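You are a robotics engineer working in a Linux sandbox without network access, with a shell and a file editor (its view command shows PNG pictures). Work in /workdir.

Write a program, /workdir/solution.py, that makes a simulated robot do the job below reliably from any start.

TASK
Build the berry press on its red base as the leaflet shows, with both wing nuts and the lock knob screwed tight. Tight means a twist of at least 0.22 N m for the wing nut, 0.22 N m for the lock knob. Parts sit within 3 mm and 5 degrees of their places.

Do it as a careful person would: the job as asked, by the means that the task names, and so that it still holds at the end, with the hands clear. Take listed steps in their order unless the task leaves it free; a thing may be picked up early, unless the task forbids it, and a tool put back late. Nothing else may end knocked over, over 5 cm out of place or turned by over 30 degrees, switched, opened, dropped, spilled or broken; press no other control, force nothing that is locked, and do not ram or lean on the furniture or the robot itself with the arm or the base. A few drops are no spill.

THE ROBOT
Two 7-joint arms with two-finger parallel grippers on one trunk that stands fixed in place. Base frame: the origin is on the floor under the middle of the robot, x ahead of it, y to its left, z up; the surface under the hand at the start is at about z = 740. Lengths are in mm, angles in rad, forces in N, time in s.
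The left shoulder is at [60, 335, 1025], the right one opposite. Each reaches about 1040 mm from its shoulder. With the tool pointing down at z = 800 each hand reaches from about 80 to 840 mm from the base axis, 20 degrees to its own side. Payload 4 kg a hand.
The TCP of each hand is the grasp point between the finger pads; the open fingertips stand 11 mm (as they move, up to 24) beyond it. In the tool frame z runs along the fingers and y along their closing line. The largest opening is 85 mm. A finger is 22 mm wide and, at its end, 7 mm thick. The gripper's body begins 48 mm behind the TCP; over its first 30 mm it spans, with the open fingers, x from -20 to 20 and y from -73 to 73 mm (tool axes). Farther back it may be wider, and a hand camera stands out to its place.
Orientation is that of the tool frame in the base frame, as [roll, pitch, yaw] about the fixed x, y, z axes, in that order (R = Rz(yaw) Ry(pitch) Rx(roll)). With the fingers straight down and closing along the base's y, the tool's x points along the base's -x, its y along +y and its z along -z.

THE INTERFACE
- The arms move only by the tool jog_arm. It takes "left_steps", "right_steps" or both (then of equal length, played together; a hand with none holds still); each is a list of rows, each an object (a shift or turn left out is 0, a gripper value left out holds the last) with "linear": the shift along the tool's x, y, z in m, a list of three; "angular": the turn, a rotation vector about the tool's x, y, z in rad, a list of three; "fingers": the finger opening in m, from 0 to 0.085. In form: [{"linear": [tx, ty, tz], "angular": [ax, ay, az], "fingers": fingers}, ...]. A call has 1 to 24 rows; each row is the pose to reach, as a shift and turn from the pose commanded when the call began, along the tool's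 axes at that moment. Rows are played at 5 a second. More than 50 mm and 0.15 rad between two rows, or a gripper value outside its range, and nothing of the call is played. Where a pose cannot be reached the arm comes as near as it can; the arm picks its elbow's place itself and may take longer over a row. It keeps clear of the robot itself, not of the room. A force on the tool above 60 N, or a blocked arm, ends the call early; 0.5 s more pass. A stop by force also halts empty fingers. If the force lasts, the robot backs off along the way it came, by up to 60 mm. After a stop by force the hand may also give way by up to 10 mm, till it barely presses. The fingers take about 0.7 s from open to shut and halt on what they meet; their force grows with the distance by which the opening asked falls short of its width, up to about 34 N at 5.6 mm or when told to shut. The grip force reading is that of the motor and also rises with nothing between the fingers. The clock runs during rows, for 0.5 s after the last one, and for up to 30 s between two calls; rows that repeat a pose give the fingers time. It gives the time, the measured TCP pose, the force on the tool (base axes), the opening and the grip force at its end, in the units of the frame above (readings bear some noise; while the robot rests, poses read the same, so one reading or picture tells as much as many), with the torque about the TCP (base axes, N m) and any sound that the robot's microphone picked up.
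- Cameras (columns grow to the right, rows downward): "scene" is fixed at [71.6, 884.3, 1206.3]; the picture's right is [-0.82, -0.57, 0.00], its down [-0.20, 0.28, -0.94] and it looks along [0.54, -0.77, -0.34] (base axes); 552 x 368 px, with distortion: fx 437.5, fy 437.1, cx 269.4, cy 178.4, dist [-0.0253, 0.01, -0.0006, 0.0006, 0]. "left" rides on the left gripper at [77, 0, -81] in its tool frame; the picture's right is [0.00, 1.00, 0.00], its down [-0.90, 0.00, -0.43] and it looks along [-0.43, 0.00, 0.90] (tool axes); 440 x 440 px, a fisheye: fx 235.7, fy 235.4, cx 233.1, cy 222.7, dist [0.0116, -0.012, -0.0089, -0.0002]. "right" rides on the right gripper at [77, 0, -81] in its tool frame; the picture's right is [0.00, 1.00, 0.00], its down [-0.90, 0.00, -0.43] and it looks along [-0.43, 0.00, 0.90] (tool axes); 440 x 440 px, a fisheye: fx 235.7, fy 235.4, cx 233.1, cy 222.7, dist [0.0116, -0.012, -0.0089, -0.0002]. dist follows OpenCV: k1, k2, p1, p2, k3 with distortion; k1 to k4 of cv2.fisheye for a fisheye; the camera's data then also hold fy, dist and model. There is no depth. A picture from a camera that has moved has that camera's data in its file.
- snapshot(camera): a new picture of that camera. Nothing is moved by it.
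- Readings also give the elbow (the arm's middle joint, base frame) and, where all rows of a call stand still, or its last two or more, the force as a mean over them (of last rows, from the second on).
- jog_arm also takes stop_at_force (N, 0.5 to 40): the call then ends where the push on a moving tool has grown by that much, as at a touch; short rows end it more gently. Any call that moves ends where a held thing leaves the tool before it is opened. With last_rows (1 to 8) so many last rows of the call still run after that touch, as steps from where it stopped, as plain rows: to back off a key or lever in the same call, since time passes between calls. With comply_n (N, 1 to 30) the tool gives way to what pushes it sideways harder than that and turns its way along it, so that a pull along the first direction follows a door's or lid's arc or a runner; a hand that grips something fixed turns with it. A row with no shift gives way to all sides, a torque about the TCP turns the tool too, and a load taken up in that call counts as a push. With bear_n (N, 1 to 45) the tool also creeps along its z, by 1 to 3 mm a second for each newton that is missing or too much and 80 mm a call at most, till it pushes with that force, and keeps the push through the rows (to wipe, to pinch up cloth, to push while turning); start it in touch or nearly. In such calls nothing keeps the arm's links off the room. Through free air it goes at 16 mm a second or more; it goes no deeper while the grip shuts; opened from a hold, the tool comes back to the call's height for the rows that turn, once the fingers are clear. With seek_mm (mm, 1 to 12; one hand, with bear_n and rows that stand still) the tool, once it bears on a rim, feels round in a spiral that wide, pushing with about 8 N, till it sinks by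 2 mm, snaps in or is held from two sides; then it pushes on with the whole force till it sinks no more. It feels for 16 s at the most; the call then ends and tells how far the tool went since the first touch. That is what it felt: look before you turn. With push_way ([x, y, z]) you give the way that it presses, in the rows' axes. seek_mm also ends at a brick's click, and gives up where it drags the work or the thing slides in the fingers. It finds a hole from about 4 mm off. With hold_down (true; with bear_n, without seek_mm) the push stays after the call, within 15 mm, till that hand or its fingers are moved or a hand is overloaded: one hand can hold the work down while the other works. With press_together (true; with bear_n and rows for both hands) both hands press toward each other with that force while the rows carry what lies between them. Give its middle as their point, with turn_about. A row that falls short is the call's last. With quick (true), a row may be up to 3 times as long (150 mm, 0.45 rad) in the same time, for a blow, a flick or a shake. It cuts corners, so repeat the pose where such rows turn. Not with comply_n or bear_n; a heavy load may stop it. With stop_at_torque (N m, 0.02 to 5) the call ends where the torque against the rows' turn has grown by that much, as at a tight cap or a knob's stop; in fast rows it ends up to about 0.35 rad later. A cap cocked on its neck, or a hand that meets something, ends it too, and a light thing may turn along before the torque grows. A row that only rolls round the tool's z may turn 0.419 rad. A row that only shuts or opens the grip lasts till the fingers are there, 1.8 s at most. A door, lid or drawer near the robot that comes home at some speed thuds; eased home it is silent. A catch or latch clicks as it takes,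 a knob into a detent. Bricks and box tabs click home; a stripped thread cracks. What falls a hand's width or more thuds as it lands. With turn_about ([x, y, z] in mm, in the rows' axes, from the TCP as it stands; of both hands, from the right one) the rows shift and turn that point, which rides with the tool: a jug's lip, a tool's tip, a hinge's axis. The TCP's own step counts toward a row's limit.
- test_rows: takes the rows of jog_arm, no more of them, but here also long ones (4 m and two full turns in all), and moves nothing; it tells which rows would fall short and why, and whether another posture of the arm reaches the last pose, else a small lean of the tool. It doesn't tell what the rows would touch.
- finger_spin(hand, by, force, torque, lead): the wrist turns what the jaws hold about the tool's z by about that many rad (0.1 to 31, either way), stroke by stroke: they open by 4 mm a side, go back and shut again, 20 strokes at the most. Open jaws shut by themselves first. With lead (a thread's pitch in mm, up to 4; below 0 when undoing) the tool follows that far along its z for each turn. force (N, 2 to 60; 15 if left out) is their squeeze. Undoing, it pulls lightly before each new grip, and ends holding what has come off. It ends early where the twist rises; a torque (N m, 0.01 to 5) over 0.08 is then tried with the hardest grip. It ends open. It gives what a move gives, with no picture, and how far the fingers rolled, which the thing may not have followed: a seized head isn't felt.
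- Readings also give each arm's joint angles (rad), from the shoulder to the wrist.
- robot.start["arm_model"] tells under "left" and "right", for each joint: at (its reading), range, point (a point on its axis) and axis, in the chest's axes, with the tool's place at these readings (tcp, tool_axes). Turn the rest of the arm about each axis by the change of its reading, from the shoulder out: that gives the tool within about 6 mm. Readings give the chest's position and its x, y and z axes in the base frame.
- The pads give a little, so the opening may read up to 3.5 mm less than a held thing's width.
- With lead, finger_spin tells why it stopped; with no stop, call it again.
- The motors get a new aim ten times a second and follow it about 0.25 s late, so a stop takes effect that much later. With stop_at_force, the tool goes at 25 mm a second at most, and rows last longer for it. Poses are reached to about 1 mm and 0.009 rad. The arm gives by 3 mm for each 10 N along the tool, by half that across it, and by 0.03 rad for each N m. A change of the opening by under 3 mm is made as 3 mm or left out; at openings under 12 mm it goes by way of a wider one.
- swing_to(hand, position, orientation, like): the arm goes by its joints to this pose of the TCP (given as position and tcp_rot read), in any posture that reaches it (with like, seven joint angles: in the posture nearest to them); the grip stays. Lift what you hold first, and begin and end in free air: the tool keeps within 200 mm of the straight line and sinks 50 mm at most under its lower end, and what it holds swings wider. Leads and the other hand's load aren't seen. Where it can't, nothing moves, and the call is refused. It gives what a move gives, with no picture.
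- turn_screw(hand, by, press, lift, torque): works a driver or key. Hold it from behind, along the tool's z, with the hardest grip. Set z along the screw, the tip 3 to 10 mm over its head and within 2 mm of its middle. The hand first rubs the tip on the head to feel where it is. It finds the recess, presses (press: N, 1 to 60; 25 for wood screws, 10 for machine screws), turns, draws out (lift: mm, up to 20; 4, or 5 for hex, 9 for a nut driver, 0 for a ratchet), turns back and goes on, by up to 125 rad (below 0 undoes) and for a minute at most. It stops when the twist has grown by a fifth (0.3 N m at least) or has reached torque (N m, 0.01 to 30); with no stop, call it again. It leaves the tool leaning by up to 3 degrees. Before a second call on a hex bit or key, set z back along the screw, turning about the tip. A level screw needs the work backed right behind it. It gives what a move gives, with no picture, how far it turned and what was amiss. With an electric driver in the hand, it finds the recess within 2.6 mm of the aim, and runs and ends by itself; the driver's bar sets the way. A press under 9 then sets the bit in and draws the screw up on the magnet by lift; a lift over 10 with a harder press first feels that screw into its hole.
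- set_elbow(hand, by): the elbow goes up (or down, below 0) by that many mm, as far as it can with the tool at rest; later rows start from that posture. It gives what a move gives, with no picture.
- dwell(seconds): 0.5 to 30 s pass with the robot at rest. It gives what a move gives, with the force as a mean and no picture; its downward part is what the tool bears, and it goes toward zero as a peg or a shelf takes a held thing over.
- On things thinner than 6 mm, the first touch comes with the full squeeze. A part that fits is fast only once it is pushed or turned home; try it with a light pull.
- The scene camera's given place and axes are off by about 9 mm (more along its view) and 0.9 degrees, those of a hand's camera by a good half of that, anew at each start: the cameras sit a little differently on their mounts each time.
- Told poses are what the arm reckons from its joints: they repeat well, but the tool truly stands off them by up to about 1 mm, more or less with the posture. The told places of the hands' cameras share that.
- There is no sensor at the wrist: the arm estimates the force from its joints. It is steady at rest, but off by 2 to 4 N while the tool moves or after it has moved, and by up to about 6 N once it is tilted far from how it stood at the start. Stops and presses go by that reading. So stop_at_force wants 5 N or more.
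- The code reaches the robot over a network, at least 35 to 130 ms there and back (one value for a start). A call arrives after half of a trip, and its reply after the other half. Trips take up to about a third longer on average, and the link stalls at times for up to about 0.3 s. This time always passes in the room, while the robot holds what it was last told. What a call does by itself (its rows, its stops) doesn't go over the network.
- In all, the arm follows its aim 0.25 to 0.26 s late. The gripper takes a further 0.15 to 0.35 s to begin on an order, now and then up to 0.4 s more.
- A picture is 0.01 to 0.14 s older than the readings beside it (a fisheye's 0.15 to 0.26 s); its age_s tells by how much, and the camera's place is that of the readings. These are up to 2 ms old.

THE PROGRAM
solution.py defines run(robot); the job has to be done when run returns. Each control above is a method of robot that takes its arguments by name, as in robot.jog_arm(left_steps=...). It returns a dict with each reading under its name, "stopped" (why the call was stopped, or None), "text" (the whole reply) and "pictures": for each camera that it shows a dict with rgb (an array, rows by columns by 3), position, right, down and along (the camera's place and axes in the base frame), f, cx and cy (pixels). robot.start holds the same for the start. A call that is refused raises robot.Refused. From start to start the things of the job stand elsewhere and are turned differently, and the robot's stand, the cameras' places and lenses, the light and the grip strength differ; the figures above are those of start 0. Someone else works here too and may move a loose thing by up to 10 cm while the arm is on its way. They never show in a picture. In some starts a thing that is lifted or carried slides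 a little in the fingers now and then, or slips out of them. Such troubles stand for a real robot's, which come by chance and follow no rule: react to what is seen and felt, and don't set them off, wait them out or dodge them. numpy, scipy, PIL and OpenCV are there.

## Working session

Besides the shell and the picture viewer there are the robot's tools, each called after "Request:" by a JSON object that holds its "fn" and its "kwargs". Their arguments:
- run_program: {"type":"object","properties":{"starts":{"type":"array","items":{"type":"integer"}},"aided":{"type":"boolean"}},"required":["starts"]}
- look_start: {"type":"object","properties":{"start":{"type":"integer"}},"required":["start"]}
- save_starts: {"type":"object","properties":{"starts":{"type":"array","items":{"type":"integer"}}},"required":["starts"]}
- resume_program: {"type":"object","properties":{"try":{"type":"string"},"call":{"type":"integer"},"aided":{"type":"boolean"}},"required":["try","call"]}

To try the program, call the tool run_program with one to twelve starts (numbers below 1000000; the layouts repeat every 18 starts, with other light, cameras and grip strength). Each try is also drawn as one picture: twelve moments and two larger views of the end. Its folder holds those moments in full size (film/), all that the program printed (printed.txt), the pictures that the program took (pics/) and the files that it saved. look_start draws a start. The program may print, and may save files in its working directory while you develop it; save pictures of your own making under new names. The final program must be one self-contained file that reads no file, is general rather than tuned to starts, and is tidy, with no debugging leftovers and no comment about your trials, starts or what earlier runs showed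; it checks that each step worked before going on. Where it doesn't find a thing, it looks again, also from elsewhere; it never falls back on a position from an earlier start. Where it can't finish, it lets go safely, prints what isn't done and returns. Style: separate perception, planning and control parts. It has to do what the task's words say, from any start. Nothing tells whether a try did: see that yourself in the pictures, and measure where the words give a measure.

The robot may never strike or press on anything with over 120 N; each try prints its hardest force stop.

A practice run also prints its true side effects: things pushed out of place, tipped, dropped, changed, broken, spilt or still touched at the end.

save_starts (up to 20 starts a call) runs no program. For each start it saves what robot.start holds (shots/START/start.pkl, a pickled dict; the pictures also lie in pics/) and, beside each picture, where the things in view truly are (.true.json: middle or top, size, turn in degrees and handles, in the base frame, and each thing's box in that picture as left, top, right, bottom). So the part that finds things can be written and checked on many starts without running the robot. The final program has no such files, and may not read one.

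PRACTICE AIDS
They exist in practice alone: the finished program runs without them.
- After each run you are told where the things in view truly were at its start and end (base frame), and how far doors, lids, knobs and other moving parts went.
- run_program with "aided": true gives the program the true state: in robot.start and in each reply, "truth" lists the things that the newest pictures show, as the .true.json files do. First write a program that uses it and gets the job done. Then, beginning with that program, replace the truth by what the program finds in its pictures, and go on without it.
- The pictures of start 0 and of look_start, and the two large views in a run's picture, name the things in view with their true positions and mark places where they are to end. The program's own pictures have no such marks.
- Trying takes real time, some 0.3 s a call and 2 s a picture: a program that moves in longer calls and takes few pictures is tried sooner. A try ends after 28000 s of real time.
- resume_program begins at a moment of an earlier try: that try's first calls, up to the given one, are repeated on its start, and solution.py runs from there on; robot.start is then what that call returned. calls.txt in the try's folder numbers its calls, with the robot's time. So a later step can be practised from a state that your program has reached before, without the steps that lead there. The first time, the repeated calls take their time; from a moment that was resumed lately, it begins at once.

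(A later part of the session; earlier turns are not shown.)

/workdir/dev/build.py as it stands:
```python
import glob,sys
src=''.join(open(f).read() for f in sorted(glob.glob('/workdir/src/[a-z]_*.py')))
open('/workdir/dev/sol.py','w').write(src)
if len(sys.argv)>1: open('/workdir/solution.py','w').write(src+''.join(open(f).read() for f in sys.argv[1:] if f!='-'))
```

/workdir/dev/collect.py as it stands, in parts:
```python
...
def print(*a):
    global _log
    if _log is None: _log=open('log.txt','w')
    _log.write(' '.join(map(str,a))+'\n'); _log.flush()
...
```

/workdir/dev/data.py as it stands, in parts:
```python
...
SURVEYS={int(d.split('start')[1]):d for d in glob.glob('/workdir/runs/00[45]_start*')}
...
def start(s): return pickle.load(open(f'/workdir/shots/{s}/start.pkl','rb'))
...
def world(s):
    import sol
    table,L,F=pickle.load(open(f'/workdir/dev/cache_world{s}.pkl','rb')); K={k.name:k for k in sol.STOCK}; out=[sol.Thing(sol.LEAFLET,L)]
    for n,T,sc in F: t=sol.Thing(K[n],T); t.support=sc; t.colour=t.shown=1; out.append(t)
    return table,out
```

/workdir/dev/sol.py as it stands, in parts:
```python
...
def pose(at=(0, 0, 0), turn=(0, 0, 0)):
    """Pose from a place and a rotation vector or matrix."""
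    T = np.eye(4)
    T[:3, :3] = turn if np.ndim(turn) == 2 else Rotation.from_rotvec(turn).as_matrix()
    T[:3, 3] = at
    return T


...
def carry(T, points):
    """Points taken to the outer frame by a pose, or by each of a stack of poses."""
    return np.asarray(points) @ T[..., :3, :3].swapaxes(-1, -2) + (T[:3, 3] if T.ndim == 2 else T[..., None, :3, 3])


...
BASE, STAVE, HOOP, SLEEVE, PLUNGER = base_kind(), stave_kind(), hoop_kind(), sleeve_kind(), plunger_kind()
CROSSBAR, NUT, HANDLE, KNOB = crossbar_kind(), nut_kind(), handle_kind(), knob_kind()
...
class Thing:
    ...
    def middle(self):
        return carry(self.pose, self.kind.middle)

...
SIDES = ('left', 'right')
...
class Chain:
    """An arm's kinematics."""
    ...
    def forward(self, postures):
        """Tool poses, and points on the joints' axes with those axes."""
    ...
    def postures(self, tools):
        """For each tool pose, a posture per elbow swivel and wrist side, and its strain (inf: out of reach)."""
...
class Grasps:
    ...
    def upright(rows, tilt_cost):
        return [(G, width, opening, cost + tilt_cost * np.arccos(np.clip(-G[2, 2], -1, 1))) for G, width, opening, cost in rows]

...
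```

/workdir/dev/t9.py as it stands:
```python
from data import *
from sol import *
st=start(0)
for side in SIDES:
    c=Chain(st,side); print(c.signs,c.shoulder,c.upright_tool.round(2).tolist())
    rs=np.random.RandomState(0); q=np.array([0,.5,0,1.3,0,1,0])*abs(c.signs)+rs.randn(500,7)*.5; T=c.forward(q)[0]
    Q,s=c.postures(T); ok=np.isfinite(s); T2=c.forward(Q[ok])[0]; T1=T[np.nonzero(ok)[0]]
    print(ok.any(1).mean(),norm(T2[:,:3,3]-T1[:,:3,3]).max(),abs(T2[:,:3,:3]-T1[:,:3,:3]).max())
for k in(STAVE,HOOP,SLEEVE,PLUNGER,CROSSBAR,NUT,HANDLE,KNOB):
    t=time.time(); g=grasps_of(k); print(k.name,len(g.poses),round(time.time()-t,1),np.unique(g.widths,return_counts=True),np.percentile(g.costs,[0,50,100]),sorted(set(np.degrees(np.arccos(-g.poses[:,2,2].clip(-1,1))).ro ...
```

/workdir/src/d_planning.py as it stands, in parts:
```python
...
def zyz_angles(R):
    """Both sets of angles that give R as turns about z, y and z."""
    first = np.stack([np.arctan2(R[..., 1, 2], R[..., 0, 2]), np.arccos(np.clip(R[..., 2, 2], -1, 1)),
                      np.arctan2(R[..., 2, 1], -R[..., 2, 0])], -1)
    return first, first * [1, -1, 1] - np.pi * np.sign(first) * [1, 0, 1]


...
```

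```bash
cd /workdir && python3 dev/build.py && cd dev && cat > t10.py <<'E'
from data import *
from sol import *
st=start(0)
for side in SIDES:
    c=Chain(st,side); T,P,A=c.forward(np.zeros((1,7))); print(T[0],P[0],A[0],c.low,c.high,c.told)
    T=c.forward(c.told[None])[0]; print(T)
    Q,s=c.postures(T); print(Q[0],s)
E
python3 t10.py
```

```text
[[  -1.      0.     -0.     59.82]
 [  -0.     -1.      0.    328.76]
 [  -0.      0.      1.   2069.58]
 [   0.      0.      0.      1.  ]] [[  59.9   330.1   896.5 ]
 [  59.94  335.5  1024.9 ]
 [  59.89  341.9  1235.23]
 [  59.86  335.48 1445.68]
 [  59.88  329.12 1654.12]
 [  59.85  328.96 1760.08]
 [  59.83  328.78 1927.58]] [[ 0.  0. -1.]
 [ 0.  1.  0.]
 [-0. -0.  1.]
 [-0.  1. -0.]
 [-0. -0.  1.]
 [-0.  1. -0.]
 [-0.  0.  1.]] [-3.05 -2.2  -3.05  0.03 -3.05 -2.04 -3.05] [3.05 2.2  3.05 2.53 3.05 2.04 3.05] [ 0.01  0.21 -0.46  1.44  0.09  1.52  2.67]
[[[  -1.    -0.    -0.   420.4]
  [  -0.     1.    -0.   186.6]
  [   0.    -0.    -1.  1111.9]
  [   0.     0.     0.     1. ]]]
[[ 0.39  0.18  0.    1.44 -0.    1.52  2.75]
 [ 1.22  0.34  1.19  1.44 -0.31  1.57  3.08]
 [-0.44  0.34 -1.19  1.44  0.31  1.57  2.42]
 [-1.83 -0.58 -1.5   1.44 -0.59  1.72 -2.9 ]
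 [ 2.61 -0.58  1.5   1.44  0.59  1.72  2.11]
 [ 0.39  0.18  0.    1.44  3.14 -1.52 -0.39]
 [ 1.22  0.34  1.19  1.44  2.83 -1.57 -0.06]
 [-0.44  0.34 -1.19  1.44 -2.83 -1.57 -0.72]
 [-1.83 -0.58 -1.5   1.44  2.55 -1.72  0.24]
 [ 2.61 -0.58  1.5   1.44 -2.55 -1.72 -1.03]] [[0.14  inf 0.25 1.46 1.02  inf 0.92 0.92 1.31 1.32]]
[[  -1.     -0.      0.     60.07]
 [   0.     -1.     -0.   -328.58]
 [   0.     -0.      1.   2069.5 ]
 [   0.      0.      0.      1.  ]] [[  59.9  -329.9   896.5 ]
 [  59.88 -335.27 1024.9 ]
 [  59.88 -341.65 1235.31]
 [  59.94 -335.33 1445.66]
 [  59.92 -328.93 1654.09]
 [  59.99 -328.73 1760.  ]
 [  59.99 -328.58 1927.4 ]] [[ 0.  0.  1.]
 [-0.  1.  0.]
 [-0.  0. -1.]
 [-0.  1.  0.]
 [-0.  0. -1.]
 [ 0.  1.  0.]
 [-0.  0. -1.]] [-3.05 -2.2  -3.05  0.03 -3.05 -2.04 -3.05] [3.05 2.2  3.05 2.53 3.05 2.04 3.05] [-0.5   0.31 -1.13  1.52  0.28  1.49  2.5 ]
[[[  -1.     0.    -0.   411.7]
  [   0.     1.     0.  -205. ]
  [   0.     0.    -1.  1095. ]
  [   0.     0.     0.     1. ]]]
[[ 0.35  0.15  0.    1.54 -0.    1.45  2.79]
 [-0.58  0.33 -1.28  1.54  0.31  1.51  2.44]
 [ 1.28  0.33  1.28  1.54 -0.31  1.51  3.14]
 [ 2.51 -0.59  1.45  1.54  0.58  1.66  2.12]
 [-1.81 -0.59 -1.45  1.54 -0.59  1.67 -2.83]
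 [ 0.35  0.15  0.    1.54  3.14 -1.45 -0.36]
 [-0.58  0.33 -1.28  1.54 -2.83 -1.51 -0.71]
 [ 1.28  0.33  1.28  1.54  2.83 -1.51 -0.  ]
 [ 2.51 -0.59  1.45  1.54 -2.56 -1.66 -1.02]
 [-1.81 -0.59 -1.45  1.54  2.55 -1.67  0.31]] [[0.2  0.25  inf 0.95 1.24  inf 0.92 0.91 1.25 1.25]]
```

```bash
cd /workdir && sed -i 's/return first, first \* \[1, -1, 1\] - np.pi \* np.sign(first) \* \[1, 0, 1\]/return first, first * [1, -1, 1] + np.where(first > 0, -np.pi, np.pi) * [1, 0, 1]/' src/d_planning.py && python3 dev/build.py && cd dev && python3 t9.py; cat tablefind.py; cat exp_common.py; cat collect.py
```

```text
[-1.  1.  1.  1.  1.  1.  1.] [  59.94  335.5  1024.9 ] [[-1.0, 0.0, -0.0], [-0.0, -1.0, 0.0], [-0.0, 0.0, 1.0]]
0.928 22.66419319893127 0.00023381087129387135
[ 1.  1. -1.  1. -1.  1. -1.] [  59.88 -335.27 1024.9 ] [[-1.0, -0.0, 0.0], [0.0, -1.0, -0.0], [0.0, -0.0, 1.0]]
0.93 22.638136011474934 0.00018117905629058684
stave 584 0.2 (array([12, 36]), array([ 44, 540])) [0.   0.43 2.5 ] [0, 10, 20, 30, 40, 45, 50, 60, 70, 75, 80, 90, 110]
hoop 28 0.1 (array([19]), array([28])) [0.14 0.56 0.77] [0, 12, 24, 36]
sleeve 28 0.1 (array([4.6]), array([28])) [0.14 0.56 0.77] [0, 12, 24, 36]
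plunger 64 0.0 (array([31]), array([64])) [0.   0.95 2.  ] [0, 12, 24, 36, 48, 60, 75, 90]
crossbar 60 0.0 (array([10, 14]), array([40, 20])) [0.   1.02 2.37] [0, 12, 24, 36, 48, 60, 75, 90]
wing nut 48 0.0 (array([43.6]), array([48])) [0.14 0.88 1.71] [0, 12, 24, 36, 48, 60, 75, 90]
handle 58 0.0 (array([ 7.6, 18.5, 23. ]), array([16, 12, 30])) [0.   0.84 2.43] [0, 12, 24, 36, 46, 48, 49, 90]
lock knob 48 0.0 (array([30]), array([48])) [0.   1.18 3.14] [0, 12, 24, 36, 48, 60, 75, 90, 110, 135, 160, 180]
def find_table(views):
    res=8.; G=grid(-500,1500,-1500,1500,res)
    wood=np.zeros(G.shape[:2],np.float32); red=wood.copy(); seen=wood.copy()
    for v in views:
        hsv=cv2.cvtColor(cv2.GaussianBlur(v.rgb,(0,0),.8),cv2.COLOR_RGB2HSV).astype(np.float32); h,s,b=hsv[...,0]*2,hsv[...,1]/255,hsv[...,2]
        warm=(h>22)&(h<55)&(s>.17)&(b>40)
        w=warm&(b>0.72*np.percentile(b[warm],92))
        r=((h<14)|(h>335))&(s>.25)&(b>45)
        ok=b>45
        if v.fish:
            ok[290:]=False
        m=v.warp(G,np.dstack([w&ok,r&ok,ok]).astype(np.float32))*(((G-v.o)@v.C[:,2])>0)[...,None]
        wood+=m[...,0]; red+=m[...,1]; seen+=m[...,2]
    wood=(2*wood-seen+red)/np.maximum(seen,1); red=red/np.maximum(seen,1)
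    best=(-1e9,)
    k=grid(-800,800,-800,800,res)[...,:2]-res/2
    def tryyaw(yaw):
        v=k@[np.cos(yaw),np.sin(yaw)]; u=k@[-np.sin(yaw),np.cos(yaw)]
        inside=(abs(v)<350)&(abs(u)<600); strip=inside&(abs(u)>555); rim=(abs(v)<410)&(abs(u)<660)&~inside; core=(abs(v)<290)&(abs(u)<495)
        sc=cv2.filter2D(wood,-1,((inside&~strip)*1.-core*.7-rim*1.).astype(np.float32),borderType=0)+cv2.filter2D(red,-1,(strip*4.).astype(np.float32),borderType=0)
        i=np.unravel_index(sc.argmax(),sc.shape); return sc[i],G[i][0],G[i][1],yaw
    best=max(tryyaw(y) for y in np.radians(np.arange(-88,90,4)))
    best=max(tryyaw(best[3]+y) for y in np.radians(np.arange(-3,3.1,.5)))
    return best
import os
_log=None
def log(*a):
    global _log
    if _log is None: _log=open('log.txt','w')
    _log.write(' '.join(map(str,a))+'\n'); _log.flush()
np.set_printoptions(suppress=True,precision=2,linewidth=200)
Z=np.array([0,0,1.])
def rot(a,th): return Rot.from_rotvec(unit(a)*th).as_matrix()
def dirz(deg): return np.array([np.cos(np.radians(deg)),np.sin(np.radians(deg)),0])
class X:
    def __init__(s,robot):
        s.robot=robot; s.A={k:Arm(robot,k) for k in('left','right')}; s.K={k:Kin(robot.start,k) for k in s.A}; s.store=[]; s.truth={}
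        s.T=robot.start['truth']; s.qlog=[]
        for k in s.A: save_pic(robot.start,s.A[k],'start',s.store)
    def find(s,name,near=None):
        c=[t for t in s.T if name in t['name']]
        if near is not None: c.sort(key=lambda t:np.linalg.norm(np.array(t['centre'][:2])-near[:2]))
        return c[0]
    def q(s,side): return np.array(s.A[side].last[side+'_joint angles'])
    def solve(s,side,p,R):
        K=s.K[side]; w=p-R[:,2]*310
        az=np.arctan2(*(w-K.pt[1])[1::-1])*(-1 if side=='left' else 1)
        seeds=np.array([[az-.2,.5,-.2,1.3,q5,1.0,q7] for q5 in(-1.2,0,1.2) for q7 in(-2.2,0,2.2)]+[s.q(side)])
        q,e=K.ik(np.tile(p,(len(seeds),1)),np.tile(R,(len(seeds),1,1)),seeds,60)
        c=np.abs(q-s.q(side)).sum(1)+3*np.abs(q[:,2])+1000*e
        return q[c.argmin()],e[c.argmin()]
    def move(s,side,p,R,lift=0):
        a=s.A[side]; p=np.array(p,float); q,e=s.solve(side,p,R)
        if e>.02: log('NO IK',side,p,e); return False
        q0=s.q(side); t=np.linspace(0,1,200); P,Rs,_,_=s.K[side].fk(q0+t[:,None]*(q-q0))
        P+=(a.p-P[0])*(1-t[:,None])+(p-P[-1])*t[:,None]; P[:,2]=np.maximum(P[:,2],a.p[2]+t*(p[2]-a.p[2]))+lift*np.sin(np.pi*t)
        if Rot.from_matrix(Rs[0]@a.R.T).magnitude()>.025: a.R=a.R
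        d=np.maximum(np.linalg.norm(np.diff(P,axis=0),axis=1)/40,Rot.from_matrix(Rs[1:]@Rs[:-1].transpose(0,2,1)).magnitude()/.1).cumsum(); n=int(np.ceil(d[-1]))
        idx=np.minimum(np.searchsorted(d,np.arange(1,n+1)*d[-1]/n)+1,199); poses=[(P[i],Rs[i]) for i in idx]+[(p,R)]
        for i in range(0,len(poses),24):
            ch=poses[i:i+24]; r=s.robot.jog_arm(**{side+'_steps':a.rows(ch)}); a.read(r); a.p,a.R=ch[-1]
            if r['stopped']: log('STOP',r['stopped']); a.p=a.mp.copy(); a.R=a.mR.copy(); break
        err=np.linalg.norm(a.mp-p)
        log('move',side,p,'plan',q,'got',s.q(side),'err',round(err,1),r['time_s']); s.qlog.append((side,q0,poses,s.q(side)))
        if err>8:
            log(r['text'][:300])
            try: a.swing(p,R,like=list(map(float,q)))
            except s.robot.Refused as ex: log('refused',ex); return False
        return True
    def say(s,side,name,r=None):
        a=s.A[side]; r=r or a.last
        log(name,'t',r['time_s'],'p',a.mp,'cmd',a.p,'F',r[side+'_contact_force'],'M',r[side+'_moment'],'w',r[side+'_gripper_width'],r[side+'_grasp_force'],'stop',r['stopped'],{k:v for k,v in r.items() if not k.startswith(('left_','right_','chest')) and k not in('text','pictures','truth','stopped','time_s') and 'allow a turn' not in k})
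    def go(s,side,p,R=None,name='go',**kw):
        a=s.A[side]; a.go(p,R,**kw); s.say(side,name); return a.last
    def grip(s,side,w):
        a=s.A[side]; r=s.robot.jog_arm(**{side+'_steps':[{'fingers':w/1000}]*3}); a.read(r); s.say(side,f'grip{w}')
    def wait(s,t=.6):
        r=s.robot.dwell(seconds=t)
        for a in s.A.values(): a.read(r)
    def snap(s,side,name):
        s.wait(); r=s.robot.snapshot(camera=side); save_pic(r,s.A[side],name,s.store)
        o=s.A['left' if side=='right' else 'right']; s.store[-1].update(op=o.mp.copy(),oR=o.mR.copy(),ow=o.last[o.side+'_gripper_width'])
        s.now=r.get('truth'); s.save(); return s.now
    def tr(s,name,near=None):
        c=[t for t in s.now if name in t['name']]
        if near is not None: c.sort(key=lambda t:np.linalg.norm(np.array(t['centre'])-near))
        if c: log('   truth',{k:c[0][k] for k in('name','centre','yaw','tilt','foot_top_z')}); return c[0]
    def look(s,side,cam,target,up,name,via=None):
        p,R=s.A[side].campose(np.array(cam,float),target,up)
        if s.move(side,p,R): return s.snap(side,name)
    def pick(s,side,p,R,w=70,up=110,close=0):
        p=np.array(p,float); s.grip(side,w); s.move(side,p+Z*up,R); s.snap(side,'pre'); s.go(side,p+Z*25); s.go(side,p,stop_at_force=15); s.snap(side,'at'); s.grip(side,close); s.go(side,p+Z*up); s.snap(side,'lifted')
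    def save(s): pickle.dump(s.store,open('store.pkl','wb')); pickle.dump(s.qlog,open('qlog.pkl','wb'))
import numpy as np, cv2, time, pickle, json
from scipy.spatial.transform import Rotation as Rot
def unit(v):
    v=np.asarray(v,float); return v/np.linalg.norm(v)
def frame(z,x):
    z=unit(z); x=np.asarray(x,float); x=unit(x-z*(x@z)); return np.column_stack([x,np.cross(z,x),z])
def down(yaw=0):
    return Rot.from_euler('z',yaw).as_matrix()@np.diag([-1.,1,-1])
CAM_P=np.array([77.,0,-81]); CAM_A=unit([-0.43,0,0.9028])
class Arm:
    def __init__(s,robot,side):
        s.robot=robot; s.side=side; s.read(robot.start); s.p=s.mp.copy(); s.R=s.mR.copy()
    def read(s,r):
        s.last=r
        s.mp=np.array(r[s.side+'_position'],float); s.mR=Rot.from_euler('xyz',r[s.side+'_tcp_rot']).as_matrix()
    def rows(s,poses,f=None):
        out=[]
        for p,R in poses:
            row={'linear':list(map(float,s.R.T@(p-s.p)/1000)),'angular':list(map(float,Rot.from_matrix(s.R.T@R).as_rotvec()))}
            if f is not None: row['fingers']=f/1000
            out.append(row)
        return out
    def go(s,p,R=None,f=None,step=45,ang=0.14,**kw):
        p=np.array(p,float); R=s.R if R is None else R
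        rv=Rot.from_matrix(s.R.T@R).as_rotvec()
        n=int(max(1,np.ceil(np.linalg.norm(p-s.p)/step),np.ceil(np.linalg.norm(rv)/ang)))
        poses=[(s.p+(p-s.p)*k/n,s.R@Rot.from_rotvec(rv*k/n).as_matrix()) for k in range(1,n+1)]
        for i in range(0,n,24):
            ch=poses[i:i+24]
            r=s.robot.jog_arm(**{s.side+'_steps':s.rows(ch,f)},**kw)
            s.read(r); s.p,s.R=ch[-1]
            if r['stopped']:
                print('stopped',r['stopped']); s.p=s.mp.copy(); s.R=s.mR.copy(); break
        return r
    def swing(s,p,R,**kw):
        r=s.robot.swing_to(hand=s.side,position=list(map(float,p)),orientation=list(map(float,Rot.from_matrix(R).as_euler('xyz'))),**kw)
        s.read(r); s.p=np.array(p,float); s.R=R; return r
    def campose(s,cam,target,up):
        a=unit(np.array(target,float)-cam); u=np.array(up,float); d=-unit(u-a*(u@a)); r=np.cross(d,a)
        Ct=np.column_stack([[0,1,0],np.cross(CAM_A,[0,1,0]),CAM_A])
        R=np.column_stack([r,d,a])@Ct.T
        return np.array(cam,float)-R@CAM_P,R
def rodr(a,th):
    K=np.array([[0,-a[2],a[1]],[a[2],0,-a[0]],[-a[1],a[0],0]])
    return np.eye(3)+np.sin(th)[:,None,None]*K+(1-np.cos(th))[:,None,None]*(K@K)
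class Kin:
    def __init__(s,start,side):
        m=start['arm_model'][side]; C=np.array(start['chest axes'],float).T; c=np.array(start['chest position'],float)
        s.q0=np.array(m['at']); s.lim=np.array(m['range']); s.pt=np.array(m['point'])@C.T+c
        s.ax=np.array([unit(a) for a in m['axis']])@C.T; s.tcp=C@m['tcp']+c
        u,_,vt=np.linalg.svd(C@np.array(m['tool_axes']).T); s.R0=u@vt
    def fk(s,q):
        q=np.atleast_2d(q); n=len(q); R=np.tile(np.eye(3),(n,1,1)); t=np.zeros((n,3)); P=np.zeros((n,7,3)); A=np.zeros((n,7,3))
        for i in range(7):
            P[:,i]=R@s.pt[i]+t; A[:,i]=R@s.ax[i]
            R=R@rodr(s.ax[i],q[:,i]-s.q0[i]); t=P[:,i]-R@s.pt[i]
        return R@s.tcp+t,R@s.R0,P,A
    def ik(s,p,R,q,iters=40):
        q=np.array(np.broadcast_to(q,(len(p),7)))
        for _ in range(iters):
            tp,tR,P,A=s.fk(q)
            e=np.hstack([(p-tp)/300,Rot.from_matrix(R@tR.transpose(0,2,1)).as_rotvec()])
            J=np.concatenate([np.cross(A,tp[:,None]-P)/300,A],2).transpose(0,2,1)
            dq=(J.transpose(0,2,1)@np.linalg.solve(J@J.transpose(0,2,1)+0.002*np.eye(6),e[...,None]))[...,0]
            dq*=np.minimum(1,0.4/np.maximum(1e-9,np.abs(dq).max(1)))[:,None]
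            q=np.clip(q+dq,s.lim[:,0]+.03,s.lim[:,1]-.03)
        return q,np.linalg.norm(e,axis=1)
def save_pic(r,arm,name,store):
    pic=r['pictures'][arm.side]; store.append(dict(name=name,side=arm.side,pic=pic,p=arm.mp.copy(),R=arm.mR.copy(),q=arm.last[arm.side+'_joint angles'],w=arm.last[arm.side+'_gripper_width'],truth=r.get('truth')))
import numpy as np, cv2
class View:
    def __init__(s,pic,C=None,o=None):
        s.rgb=pic['rgb']; s.f=np.array([pic['f'],pic['fy']]); s.c=np.array([pic['cx'],pic['cy']]); s.k=np.array(pic['dist']); s.fish=pic['model']=='fisheye'
        if C is None:
            u,_,vt=np.linalg.svd(np.column_stack([pic['right'],pic['down'],pic['along']])); C=u@vt; o=np.array(pic['position'],float)
        s.C=C; s.o=o
    def proj(s,P):
        X=(np.asarray(P)-s.o)@s.C
        r=np.hypot(X[...,0],X[...,1])+1e-9
        if s.fish:
            t=np.arctan2(r,X[...,2]); t2=np.minimum(t,1.2)**2; k=s.k
            d=t*(1+t2*(k[0]+t2*(k[1]+t2*(k[2]+t2*k[3]))))
            return X[...,:2]*(d/r)[...,None]*s.f+s.c
        z=np.maximum(X[...,2],1e-3); x=X[...,0]/z; y=X[...,1]/z; r2=np.minimum(x*x+y*y,2); k=s.k
        g=1+r2*(k[0]+r2*(k[1]+r2*k[4]))
        return np.stack([x*g+2*k[2]*x*y+k[3]*(r2+2*x*x),y*g+k[2]*(r2+2*y*y)+2*k[3]*x*y],-1)*s.f+s.c
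    def rays(s,uv):
        m=(np.asarray(uv,float)-s.c)/s.f; d=np.linalg.norm(m,axis=-1)+1e-9; t=d.copy(); k=s.k
        for _ in range(6):
            t2=t*t; t=d/(1+t2*(k[0]+t2*(k[1]+t2*(k[2]+t2*k[3]))))
        return np.concatenate([m*(np.sin(t)/d)[...,None],np.cos(t)[...,None]],-1)@s.C.T
    def warp(s,P,img=None):
        uv=s.proj(P).astype(np.float32)
        return cv2.remap(s.rgb if img is None else img,uv[...,0],uv[...,1],cv2.INTER_LINEAR)
def grid(x0,x1,y0,y1,res,z=740):
    xs=np.arange(x1,x0,-res); ys=np.arange(y1,y0,-res)
    X,Y=np.meshgrid(xs,ys,indexing='ij'); return np.stack([X,Y,np.full_like(X,z)],-1).astype(float)
def find_table(views):
    res=8.; G=grid(-500,1500,-1500,1500,res)
    wood=np.zeros(G.shape[:2],np.float32); red=wood.copy(); seen=wood.copy()
    for v in views:
        hsv=cv2.cvtColor(cv2.GaussianBlur(v.rgb,(0,0),.8),cv2.COLOR_RGB2HSV).astype(np.float32); h,s,b=hsv[...,0]*2,hsv[...,1]/255,hsv[...,2]
        warm=(h>22)&(h<55)&(s>.17)&(b>40)
        w=warm&(b>0.72*np.percentile(b[warm],92))
        r=((h<14)|(h>335))&(s>.25)&(b>45)
        ok=b>45
        if v.fish:
            ok[290:]=False
        m=v.warp(G,np.dstack([w&ok,r&ok,ok]).astype(np.float32))*(((G-v.o)@v.C[:,2])>0)[...,None]
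        wood+=m[...,0]; red+=m[...,1]; seen+=m[...,2]
    wood=(2*wood-seen+red)/np.maximum(seen,1); red=red/np.maximum(seen,1)
    best=(-1e9,)
    k=grid(-800,800,-800,800,res)[...,:2]-res/2
    def tryyaw(yaw):
        v=k@[np.cos(yaw),np.sin(yaw)]; u=k@[-np.sin(yaw),np.cos(yaw)]
        inside=(abs(v)<350)&(abs(u)<600); strip=inside&(abs(u)>555); rim=(abs(v)<410)&(abs(u)<660)&~inside; core=(abs(v)<290)&(abs(u)<495)
        sc=cv2.filter2D(wood,-1,((inside&~strip)*1.-core*.7-rim*1.).astype(np.float32),borderType=0)+cv2.filter2D(red,-1,(strip*4.).astype(np.float32),borderType=0)
        i=np.unravel_index(sc.argmax(),sc.shape); return sc[i],G[i][0],G[i][1],yaw
    best=max(tryyaw(y) for y in np.radians(np.arange(-88,90,4)))
    best=max(tryyaw(best[3]+y) for y in np.radians(np.arange(-3,3.1,.5)))
    return best
_log=None
def print(*a):
    global _log
    if _log is None: _log=open('log.txt','w')
    _log.write(' '.join(map(str,a))+'\n'); _log.flush()
def run(robot):
    t0=time.time()
    A={s:Arm(robot,s) for s in('left','right')}; K={s:Kin(robot.start,s) for s in A}
    _,x,y,yaw=find_table([View(p) for p in robot.start['pictures'].values()])
    V=np.array([np.cos(yaw),np.sin(yaw),0]); U=np.array([-np.sin(yaw),np.cos(yaw),0]); O=np.array([x,y,740])
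    store=[]
    for s in A: save_pic(robot.start,A[s],'start',store)
    def pose(side,cam,roll=0):
        S=K[side].pt[1]; d=unit((cam-S)*[1,1,0])
        for tilt in np.radians([20,28,36,44,52]):
            z=d*np.sin(tilt)+[0,0,-np.cos(tilt)]; R=frame(z,d)@Rot.from_euler('z',roll).as_matrix(); p=cam-R@CAM_P
            if np.linalg.norm(p-R[:,2]*310-S)<705: return p,R
    def visit(side,pr,name):
        a=A[side]; p,R=pr
        az=np.arctan2(*(p-K[side].pt[1])[1::-1])*(-1 if side=='left' else 1)
        seed=np.array([az-.3,.5,-.3,1.3,.2,1.0,0])
        q,e=K[side].ik(p[None],R[None],seed); q=q[0]
        if e[0]>.02: print('no ik',name); return
        if np.abs(q-a.last[side+'_joint angles']).max()>1.5:
            try: a.swing(p,R,like=list(map(float,q)))
            except robot.Refused as ex: print(name,'refused',ex); return
        else: a.go(p,R)
        a.read(robot.dwell(seconds=0.6))
        save_pic(robot.snapshot(camera=side),a,name,store); print(side,name,a.mp,np.round(q,2),a.last[side+'_joint angles'],a.last['time_s'],round(time.time()-t0,1))
    def park(side):
        a=A[side]; sg=1 if side=='left' else -1
        p=np.array([330,sg*340,1080.]); a.go(p,frame([0,0,-1],a.R[:,0]))
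    park('right')
    for side in A:
        sg=1 if side=='left' else -1
        us=[450,225,0,-225,-430][::sg]
        for j,(v,order) in enumerate(((-190,us),(60,us[::-1]))):
            for u in order:
                cam=O+V*v+U*u+[0,0,365]
                if sg*cam[1]<-100 and np.linalg.norm(cam-K[side].pt[1])>np.linalg.norm(cam-K['left' if sg<0 else 'right'].pt[1]): continue
                pr=pose(side,cam)
                if pr is not None: visit(side,pr,f's{v}_{u}')
        us=[u for u in us if np.linalg.norm((O+V*-150+U*u-K[side].pt[1])[:2])<620]
        if us:
            for roll in (1.4,-1.4):
                pr=pose(side,O+V*-150+U*us[len(us)//2]+[0,0,365],roll)
                if pr is not None: visit(side,pr,f'roll{roll}')
        park(side)
    pickle.dump(store,open('store.pkl','wb')); pickle.dump((x,y,yaw),open('table.pkl','wb'))
```

View /workdir/start0/pics/000_scene.png

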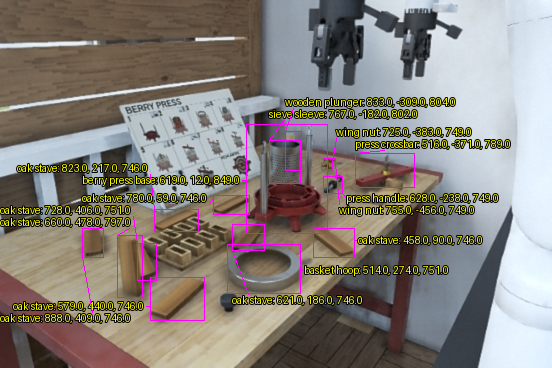

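```bash
cd /workdir && grep -h -E "^(go|grip|ins|seek)" runs/007_start18/log.txt runs/007_start90/log.txt | cut -c1-170 | head -24; cd dev; cat > t10.py <<'E'
from data import *
from sol import *
for s in sorted(SURVEYS):
    table,W=world(s); o=f'{s:2d} '
    for k in(BASE,HOOP,SLEEVE,PLUNGER,CROSSBAR,NUT,HANDLE,KNOB):
        for t in W:
            if t.kind is k: o+=f'{k.name[-5:]}({t.middle[0]:.0f},{t.middle[1]:.0f},{carry(t.pose,k.corners)[:,2].min()-740:.0f}|{np.degrees(np.arccos(t.pose[2,2].clip(-1,1))):.0f}) '
    print(o)
E
python3 t10.py
```

```text
grip56 t 10.9 p [ 517.8  256.7 1055.6] cmd [ 517.8  256.7 1055.6] F [0.2, 2.3, 0.7] M [-0.34, 0.02, -0.07] w 56.4 0.0 stop None {}
go t 17.0 p [570.4 494.3 789.2] cmd [570.32 494.82 788.82] F [-2.7, 0.7, 0.8] M [0.0, 0.05, 0.59] w 56.4 0.1 stop None {}
go t 18.6 p [570.3 494.4 763.6] cmd [570.32 494.82 763.82] F [-0.6, 2.1, 2.1] M [0.09, 0.33, 0.36] w 56.4 0.0 stop None {}
grip0 t 21.5 p [570.1 494.4 763.5] cmd [570.32 494.82 763.82] F [-1.0, 1.9, 1.7] M [0.08, 0.28, 0.42] w 35.9 38.1 stop None {}
go t 22.7 p [569.9 494.2 873.5] cmd [570.32 494.82 873.82] F [-1.3, 2.3, -0.5] M [-0.13, 0.31, 0.17] w 35.9 37.4 stop None {}
go t 31.4 p [555.4  10.4 924.8] cmd [555.51  10.71 924.  ] F [-1.5, 2.5, 1.3] M [-0.3, 0.24, -0.01] w 35.9 37.8 stop None {}
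go t 69.1 p [555.7  11.3 919.4] cmd [555.51  10.71 920.  ] F [-1.1, 2.0, 0.4] M [-0.33, 0.27, 0.08] w 35.9 38.1 stop None {}
go t 71.4 p [556.2  10.3 906.1] cmd [555.51  10.71 906.  ] F [1.9, -0.1, 1.6] M [-0.5, 0.36, 0.27] w 35.9 37.7 stop None {}
grip45 t 72.9 p [555.5  10.8 905.4] cmd [555.51  10.71 906.  ] F [0.9, 2.9, 1.8] M [-0.43, 0.42, 0.15] w 44.7 0.1 stop None {}
go t 75.1 p [555.8  11.  966.1] cmd [555.51  10.71 966.  ] F [0.6, 0.5, -0.9] M [-0.16, 0.23, 0.1] w 44.7 0.1 stop None {}
grip55 t 1.6 p [ 437.   140.3 1099.4] cmd [ 437.2  140.4 1099.4] F [-0.1, 0.0, 0.0] M [0.02, -0.01, -0.01] w 55.3 0.1 stop None {}
go t 10.8 p [488.5 410.1 799.2] cmd [489. 409. 799.] F [-0.2, 0.9, 0.4] M [-0.1, -0.02, -0.02] w 55.3 0.0 stop None {}
go t 12.4 p [488.5 410.  774.1] cmd [489. 409. 774.] F [1.0, 0.5, 0.1] M [-0.13, 0.12, 0.03] w 55.3 0.1 stop None {}
grip0 t 15.6 p [488.6 410.1 774.5] cmd [489. 409. 774.] F [1.0, 0.6, 0.3] M [-0.12, 0.12, 0.04] w 30.0 42.5 stop None {}
go t 17.6 p [488.9 409.8 883.7] cmd [489. 409. 884.] F [0.4, 1.4, -0.3] M [-0.22, 0.11, -0.02] w 30.0 42.4 stop None {}
 0 base(619,12,-1|0) hoop(514,274,-2|0) leeve(767,-183,-1|0) unger(832,-310,-1|0) ssbar(515,-371,0|0) g nut(724,-383,-0|90) g nut(754,-456,-1|90) andle(627,-237,-0|0)  knob(489,410,-0|0) 
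 1 base(627,2,0|0) hoop(526,283,-0|0) leeve(751,-161,0|0) unger(838,-323,-0|0) ssbar(469,-217,0|11) g nut(726,-352,0|90) g nut(588,-378,1|90) andle(604,-235,0|0)  knob(810,319,-0|0) 
 2 base(614,20,0|0) hoop(520,270,-0|0) leeve(783,-80,-0|0) unger(763,-338,-0|0) ssbar(452,-395,0|11) g nut(613,-328,0|90) g nut(542,-339,0|90) andle(620,-199,-0|0)  knob(683,494,-0|0) 
 3 base(613,-30,0|0) hoop(507,198,-0|0) leeve(868,-279,-0|0) unger(719,-405,-0|0) ssbar(492,-312,10|0) g nut(639,-313,0|90) g nut(699,-236,-0|90) andle(581,-241,-0|0)  knob(814,400,-0|0) 
 5 base(574,-17,-0|0) hoop(496,269,-0|0) leeve(762,-242,-0|0) unger(666,-468,-0|0) ssbar(449,-275,11|0) g nut(536,-332,-0|90) g nut(655,-335,0|90) andle(631,-214,0|0)  knob(812,377,-0|0) 
 6 base(664,-63,0|0) hoop(521,159,-0|0) leeve(722,-288,0|0) unger(778,-413,-0|0) ssbar(459,-246,0|9) g nut(540,-492,0|90) g nut(726,-499,0|90) andle(592,-300,0|0)  knob(582,280,-0|0) 
 7 base(614,70,1|0) hoop(512,312,-0|0) leeve(711,-144,-0|0) unger(699,-288,-0|0) ssbar(518,-232,10|0) g nut(583,-197,0|90) g nut(446,-27,-0|90) andle(814,-185,-0|0)  knob(558,437,-0|0) 
 8 base(664,70,0|0) hoop(570,320,-1|0) leeve(680,-158,0|0) unger(920,-239,-0|0) ssbar(717,-371,0|0) g nut(581,-147,0|90) g nut(599,-294,-0|90) andle(514,17,-0|0)  knob(614,483,0|0) 
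 9 base(674,87,0|0) hoop(467,294,-0|0) leeve(662,-197,0|0) unger(633,-372,-0|0) ssbar(475,-253,10|0) g nut(699,-86,0|90) g nut(486,-87,-0|90) andle(549,-163,-1|0)  knob(698,453,-1|0) 
10 base(429,-514,-0|0) hoop(577,-252,-1|0) leeve(365,-716,0|0) unger(384,-903,-1|0) ssbar(126,-777,-0|90) g nut(466,-809,0|90) g nut(194,-892,-0|90) andle(562,-672,0|0)  knob(738,-187,-0|0) 
11 base(675,-91,-0|0) hoop(498,161,-1|0) leeve(789,-339,0|0) unger(555,-562,-0|0) ssbar(414,-413,1|0) g nut(635,-264,0|90) g nut(400,-152,0|90) andle(530,-123,0|0)  knob(678,345,0|0) 
12 base(705,142,0|0) hoop(501,374,-1|0) leeve(496,88,1|0) unger(765,-68,-0|0) ssbar(524,-295,1|0) g nut(517,-43,0|90) g nut(587,-352,1|90) andle(594,-64,-0|0)  knob(612,371,-0|0) 
14 base(627,-90,1|0) hoop(529,199,0|0) leeve(713,-286,1|0) unger(783,-433,0|0) ssbar(384,-272,-0|90) g nut(660,-397,0|90) g nut(786,-96,1|90) andle(664,-567,1|0)  knob(662,341,-0|0) 
15 base(614,20,-0|0) hoop(520,270,-1|0) leeve(893,-283,-0|0) unger(703,-441,-0|0) ssbar(496,-388,1|10) g nut(627,-315,0|90) g nut(777,68,-0|90) andle(714,-205,-0|0)  knob(430,444,0|0) 
16 base(483,465,-0|0) hoop(111,731,-1|0) leeve(742,384,-0|0) unger(949,391,-0|0) ssbar(654,195,0|32) g nut(815,218,-0|90) g nut(865,129,-0|90) andle(695,286,-0|0)  knob(267,707,-0|0) 
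17 base(529,-10,1|0) hoop(502,212,0|0) leeve(757,-197,1|0) unger(776,-469,1|1) ssbar(522,-315,1|0) g nut(543,-552,1|90) g nut(751,-372,1|90) andle(800,4,1|0)  knob(628,404,0|0) 
```

```bash
cd /workdir
grep -h -v -E "^(move|   truth)" runs/007_start72/log.txt runs/007_start144/log.txt runs/008_start252/log.txt | cut -c1-220 | head -50
```

```text
grip62 t 11.1 p [ 416.9 -195.6 1112.2] cmd [ 416.9 -195.6 1112.2] F [-1.3, -0.7, 0.1] M [0.14, -0.1, -0.02] w 62.4 0.0 stop None {}
NO IK right [ 730.   -369.25  875.18] 0.4189958124712894
go t 15.3 p [ 730.5 -368.8  789.6] cmd [ 730.   -369.25  790.18] F [2.2, -0.9, -1.0] M [0.16, 0.4, -0.09] w 62.4 0.0 stop None {}
go t 16.9 p [ 730.1 -368.7  764.9] cmd [ 730.   -369.25  765.18] F [-0.6, -0.5, 0.7] M [0.08, -0.07, 0.02] w 62.0 0.0 stop None {}
grip0 t 20.4 p [ 730.1 -369.   764.9] cmd [ 730.   -369.25  765.18] F [-0.8, -0.5, 0.8] M [0.09, -0.04, 0.01] w 16.8 24.9 stop None {}
go t 21.8 p [ 729.8 -368.7  875.2] cmd [ 730.   -369.25  875.18] F [-0.1, -1.0, -2.5] M [0.15, 0.02, -0.04] w 16.8 24.9 stop None {}
NO IK right [ 730.   -369.25 1025.18] 0.07700706602585981
grip55 t 11.1 p [ 505.  -200.3 1037.5] cmd [ 505.  -200.4 1037.5] F [-0.1, -1.0, 1.1] M [0.05, -0.04, -0.04] w 55.2 0.0 stop None {}
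go t 17.4 p [ 530.1 -330.6  832.5] cmd [ 529.76 -330.52  833.04] F [1.0, 0.3, 2.0] M [-0.08, 0.2, 0.01] w 55.2 0.0 stop None {}
go t 20.7 p [ 521.1 -357.3  788.4] cmd [ 521.1 -357.3  788.4] F [-0.2, 0.6, 3.2] M [-0.02, 0.29, 0.12] w 55.2 0.6 stop stopped in row 2 (right hand): the force on the tool changed by as much as was asked; the commanded p
grip0 t 23.7 p [ 522.2 -356.4  791.4] cmd [ 521.1 -357.3  788.4] F [0.6, 0.1, 9.4] M [0.17, 0.02, 0.09] w 29.9 27.0 stop None {}
go t 24.9 p [ 517.2 -365.3  883.5] cmd [ 517.93 -365.67  883.68] F [1.4, 0.6, -2.0] M [-0.01, 0.14, 0.01] w 29.9 26.9 stop None {}
weight t 27.7 p [ 517.1 -365.1  883.4] cmd [ 517.93 -365.67  883.68] F [1.4, 0.1, -2.2] M [0.05, 0.2, -0.01] w 29.9 26.8 stop None {}
go t 36.5 p [629.3   9.1 991.6] cmd [630.48   6.44 980.68] F [0.2, 0.9, 11.7] M [-0.22, 0.06, -0.03] w 29.9 26.7 stop None {}
down t 39.0 p [629.3   7.5 987.4] cmd [629.3   7.5 987.4] F [0.0, -1.2, -2.6] M [-0.09, -0.09, -0.15] w 29.9 26.7 stop stopped in row 1 (right hand): the force on the tool changed by as much as was asked; the commanded p
time_s: 52.9
left_position: [330.2, 300.2, 1099.9]
left_tcp_rot: [-3.141, -0.004, 1.573]
left_contact_force: [1.0, -1.7, -0.2]
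left_mean force: [0.62, -1.71, -0.29]
left_moment: [0.26, 0.15, 0.11]
left_gripper_width: 85.1
left_grasp_force: 0.0
left_joint angles: [-0.04, -0.094, -0.131, 1.772, -0.009, 1.463, -1.662]
left_elbow: [19.9, 334.1, 1444.2]
right_position: [626.5, 39.1, 946.5]
right_tcp_rot: [-3.119, 0.709, -1.494]
right_contact_force: [0.5, -1.7, -2.4]
right_mean force: [-0.47, -2.08, 1
seek t 52.9 p [626.5  39.1 946.5] cmd [626.5  39.1 946.5] F [0.5, -1.7, -2.4] M [-0.04, -0.1, -0.03] w 29.9 26.5 stop stopped in row 3 (right hand): it sank and bears again, or is held from two sides; the commanded pose 
down2 t 53.6 p [626.9  38.9 946.4] cmd [626.5   39.1  945.68] F [0.3, -2.1, -1.8] M [0.01, -0.14, -0.12] w 29.9 26.6 stop None {}
grip55 t 55.3 p [627.   38.6 945.8] cmd [626.5   39.1  945.68] F [0.1, -0.8, 1.4] M [-0.35, -0.18, -0.12] w 55.7 0.0 stop None {}
go t 56.5 p [ 628.1   -9.3 1022.3] cmd [ 627.83   -8.57 1022.  ] F [-0.2, -0.3, 0.9] M [-0.24, -0.29, -0.15] w 55.7 0.1 stop None {}
grip62 t 61.0 p [ 628.  -158.8 1051.8] cmd [ 627.83 -158.57 1052.  ] F [-0.3, -0.2, -0.9] M [0.08, -0.14, -0.02] w 62.8 0.0 stop None {}
NO IK right [ 730.   -369.25  875.18] 0.42035031866946626
go t 64.3 p [ 730.6 -369.5  790.5] cmd [ 730.   -369.25  790.18] F [-0.1, 0.8, 0.5] M [-0.41, -0.03, -0.17] w 62.8 0.0 stop None {}
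go t 65.9 p [ 730.1 -369.6  765.8] cmd [ 730.   -369.25  765.18] F [-0.3, 0.2, 0.9] M [-0.25, -0.16, -0.21] w 62.8 0.2 stop None {}
grip0 t 69.0 p [ 730.1 -369.5  766.2] cmd [ 730.   -369.25  765.18] F [-0.6, -0.2, 3.2] M [-0.17, -0.15, -0.23] w 7.1 27.1 stop None {}
go t 70.3 p [ 730.  -369.3  875.2] cmd [ 730.   -369.25  875.18] F [-0.3, -0.5, -0.5] M [-0.19, -0.19, -0.13] w 7.1 26.7 stop None {}
go t 75.2 p [ 618.4 -344.   775.4] cmd [ 617.84 -343.58  775.63] F [0.1, 0.5, -0.9] M [-0.24, -0.07, 0.03] w 7.1 26.5 stop None {}
go t 77.2 p [ 618.2 -343.7  768.1] cmd [ 617.84 -343.58  767.63] F [1.3, 0.6, 0.6] M [-0.28, -0.09, 0.17] w 6.9 25.4 stop None {}
grip60 t 79.2 p [ 618.1 -343.8  768. ] cmd [ 617.84 -343.58  767.63] F [1.3, 0.4, 0.2] M [-0.27, -0.1, 0.15] w 60.0 0.1 stop None {}
go t 80.1 p [ 617.9 -343.9  858.4] cmd [ 617.84 -343.58  857.63] F [-0.4, -0.6, -0.5] M [-0.06, -0.19, -0.16] w 60.0 0.0 stop None {}
grip40 t 82.9 p [ 618.  -344.   857.6] cmd [ 617.84 -343.58  857.63] F [-0.4, 0.1, 0.0] M [-0.23, -0.2, -0.15] w 40.0 0.0 stop None {}
go t 88.3 p [ 640.6 -352.4  792.6] cmd [ 640. -352.  793.] F [-0.2, -1.1, 0.8] M [0.06, -0.08, -0.04] w 40.0 0.1 stop None {}
go t 89.9 p [ 640.7 -352.3  768.2] cmd [ 640. -352.  768.] F [-0.2, -0.3, 1.7] M [0.01, 0.06, 0.07] w 40.0 0.1 stop None {}
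grip0 t 92.9 p [ 640.7 -352.4  768.3] cmd [ 640. -352.  768.] F [-0.4, -0.6, 2.1] M [0.01, 0.04, 0.05] w 17.2 26.6 stop None {}
go t 94.0 p [ 639.8 -352.4  878.3] cmd [ 640. -352.  878.] F [0.7, -0.9, 0.2] M [0.08, 0.11, -0.11] w 17.2 26.9 stop None {}
go t 96.5 p [ 640.1 -352.  1028.2] cmd [ 640. -352. 1028.] F [0.7, -0.2, 0.1] M [-0.15, 0.19, 0.02] w 17.2 26.4 stop None {}
go t 99.6 p [633.3 -92.8 989.7] cmd [633.26 -93.16 990.  ] F [-0.1, -0.5, 0.2] M [0.05, 0.14, -0.01] w 17.2 26.6 stop None {}
```

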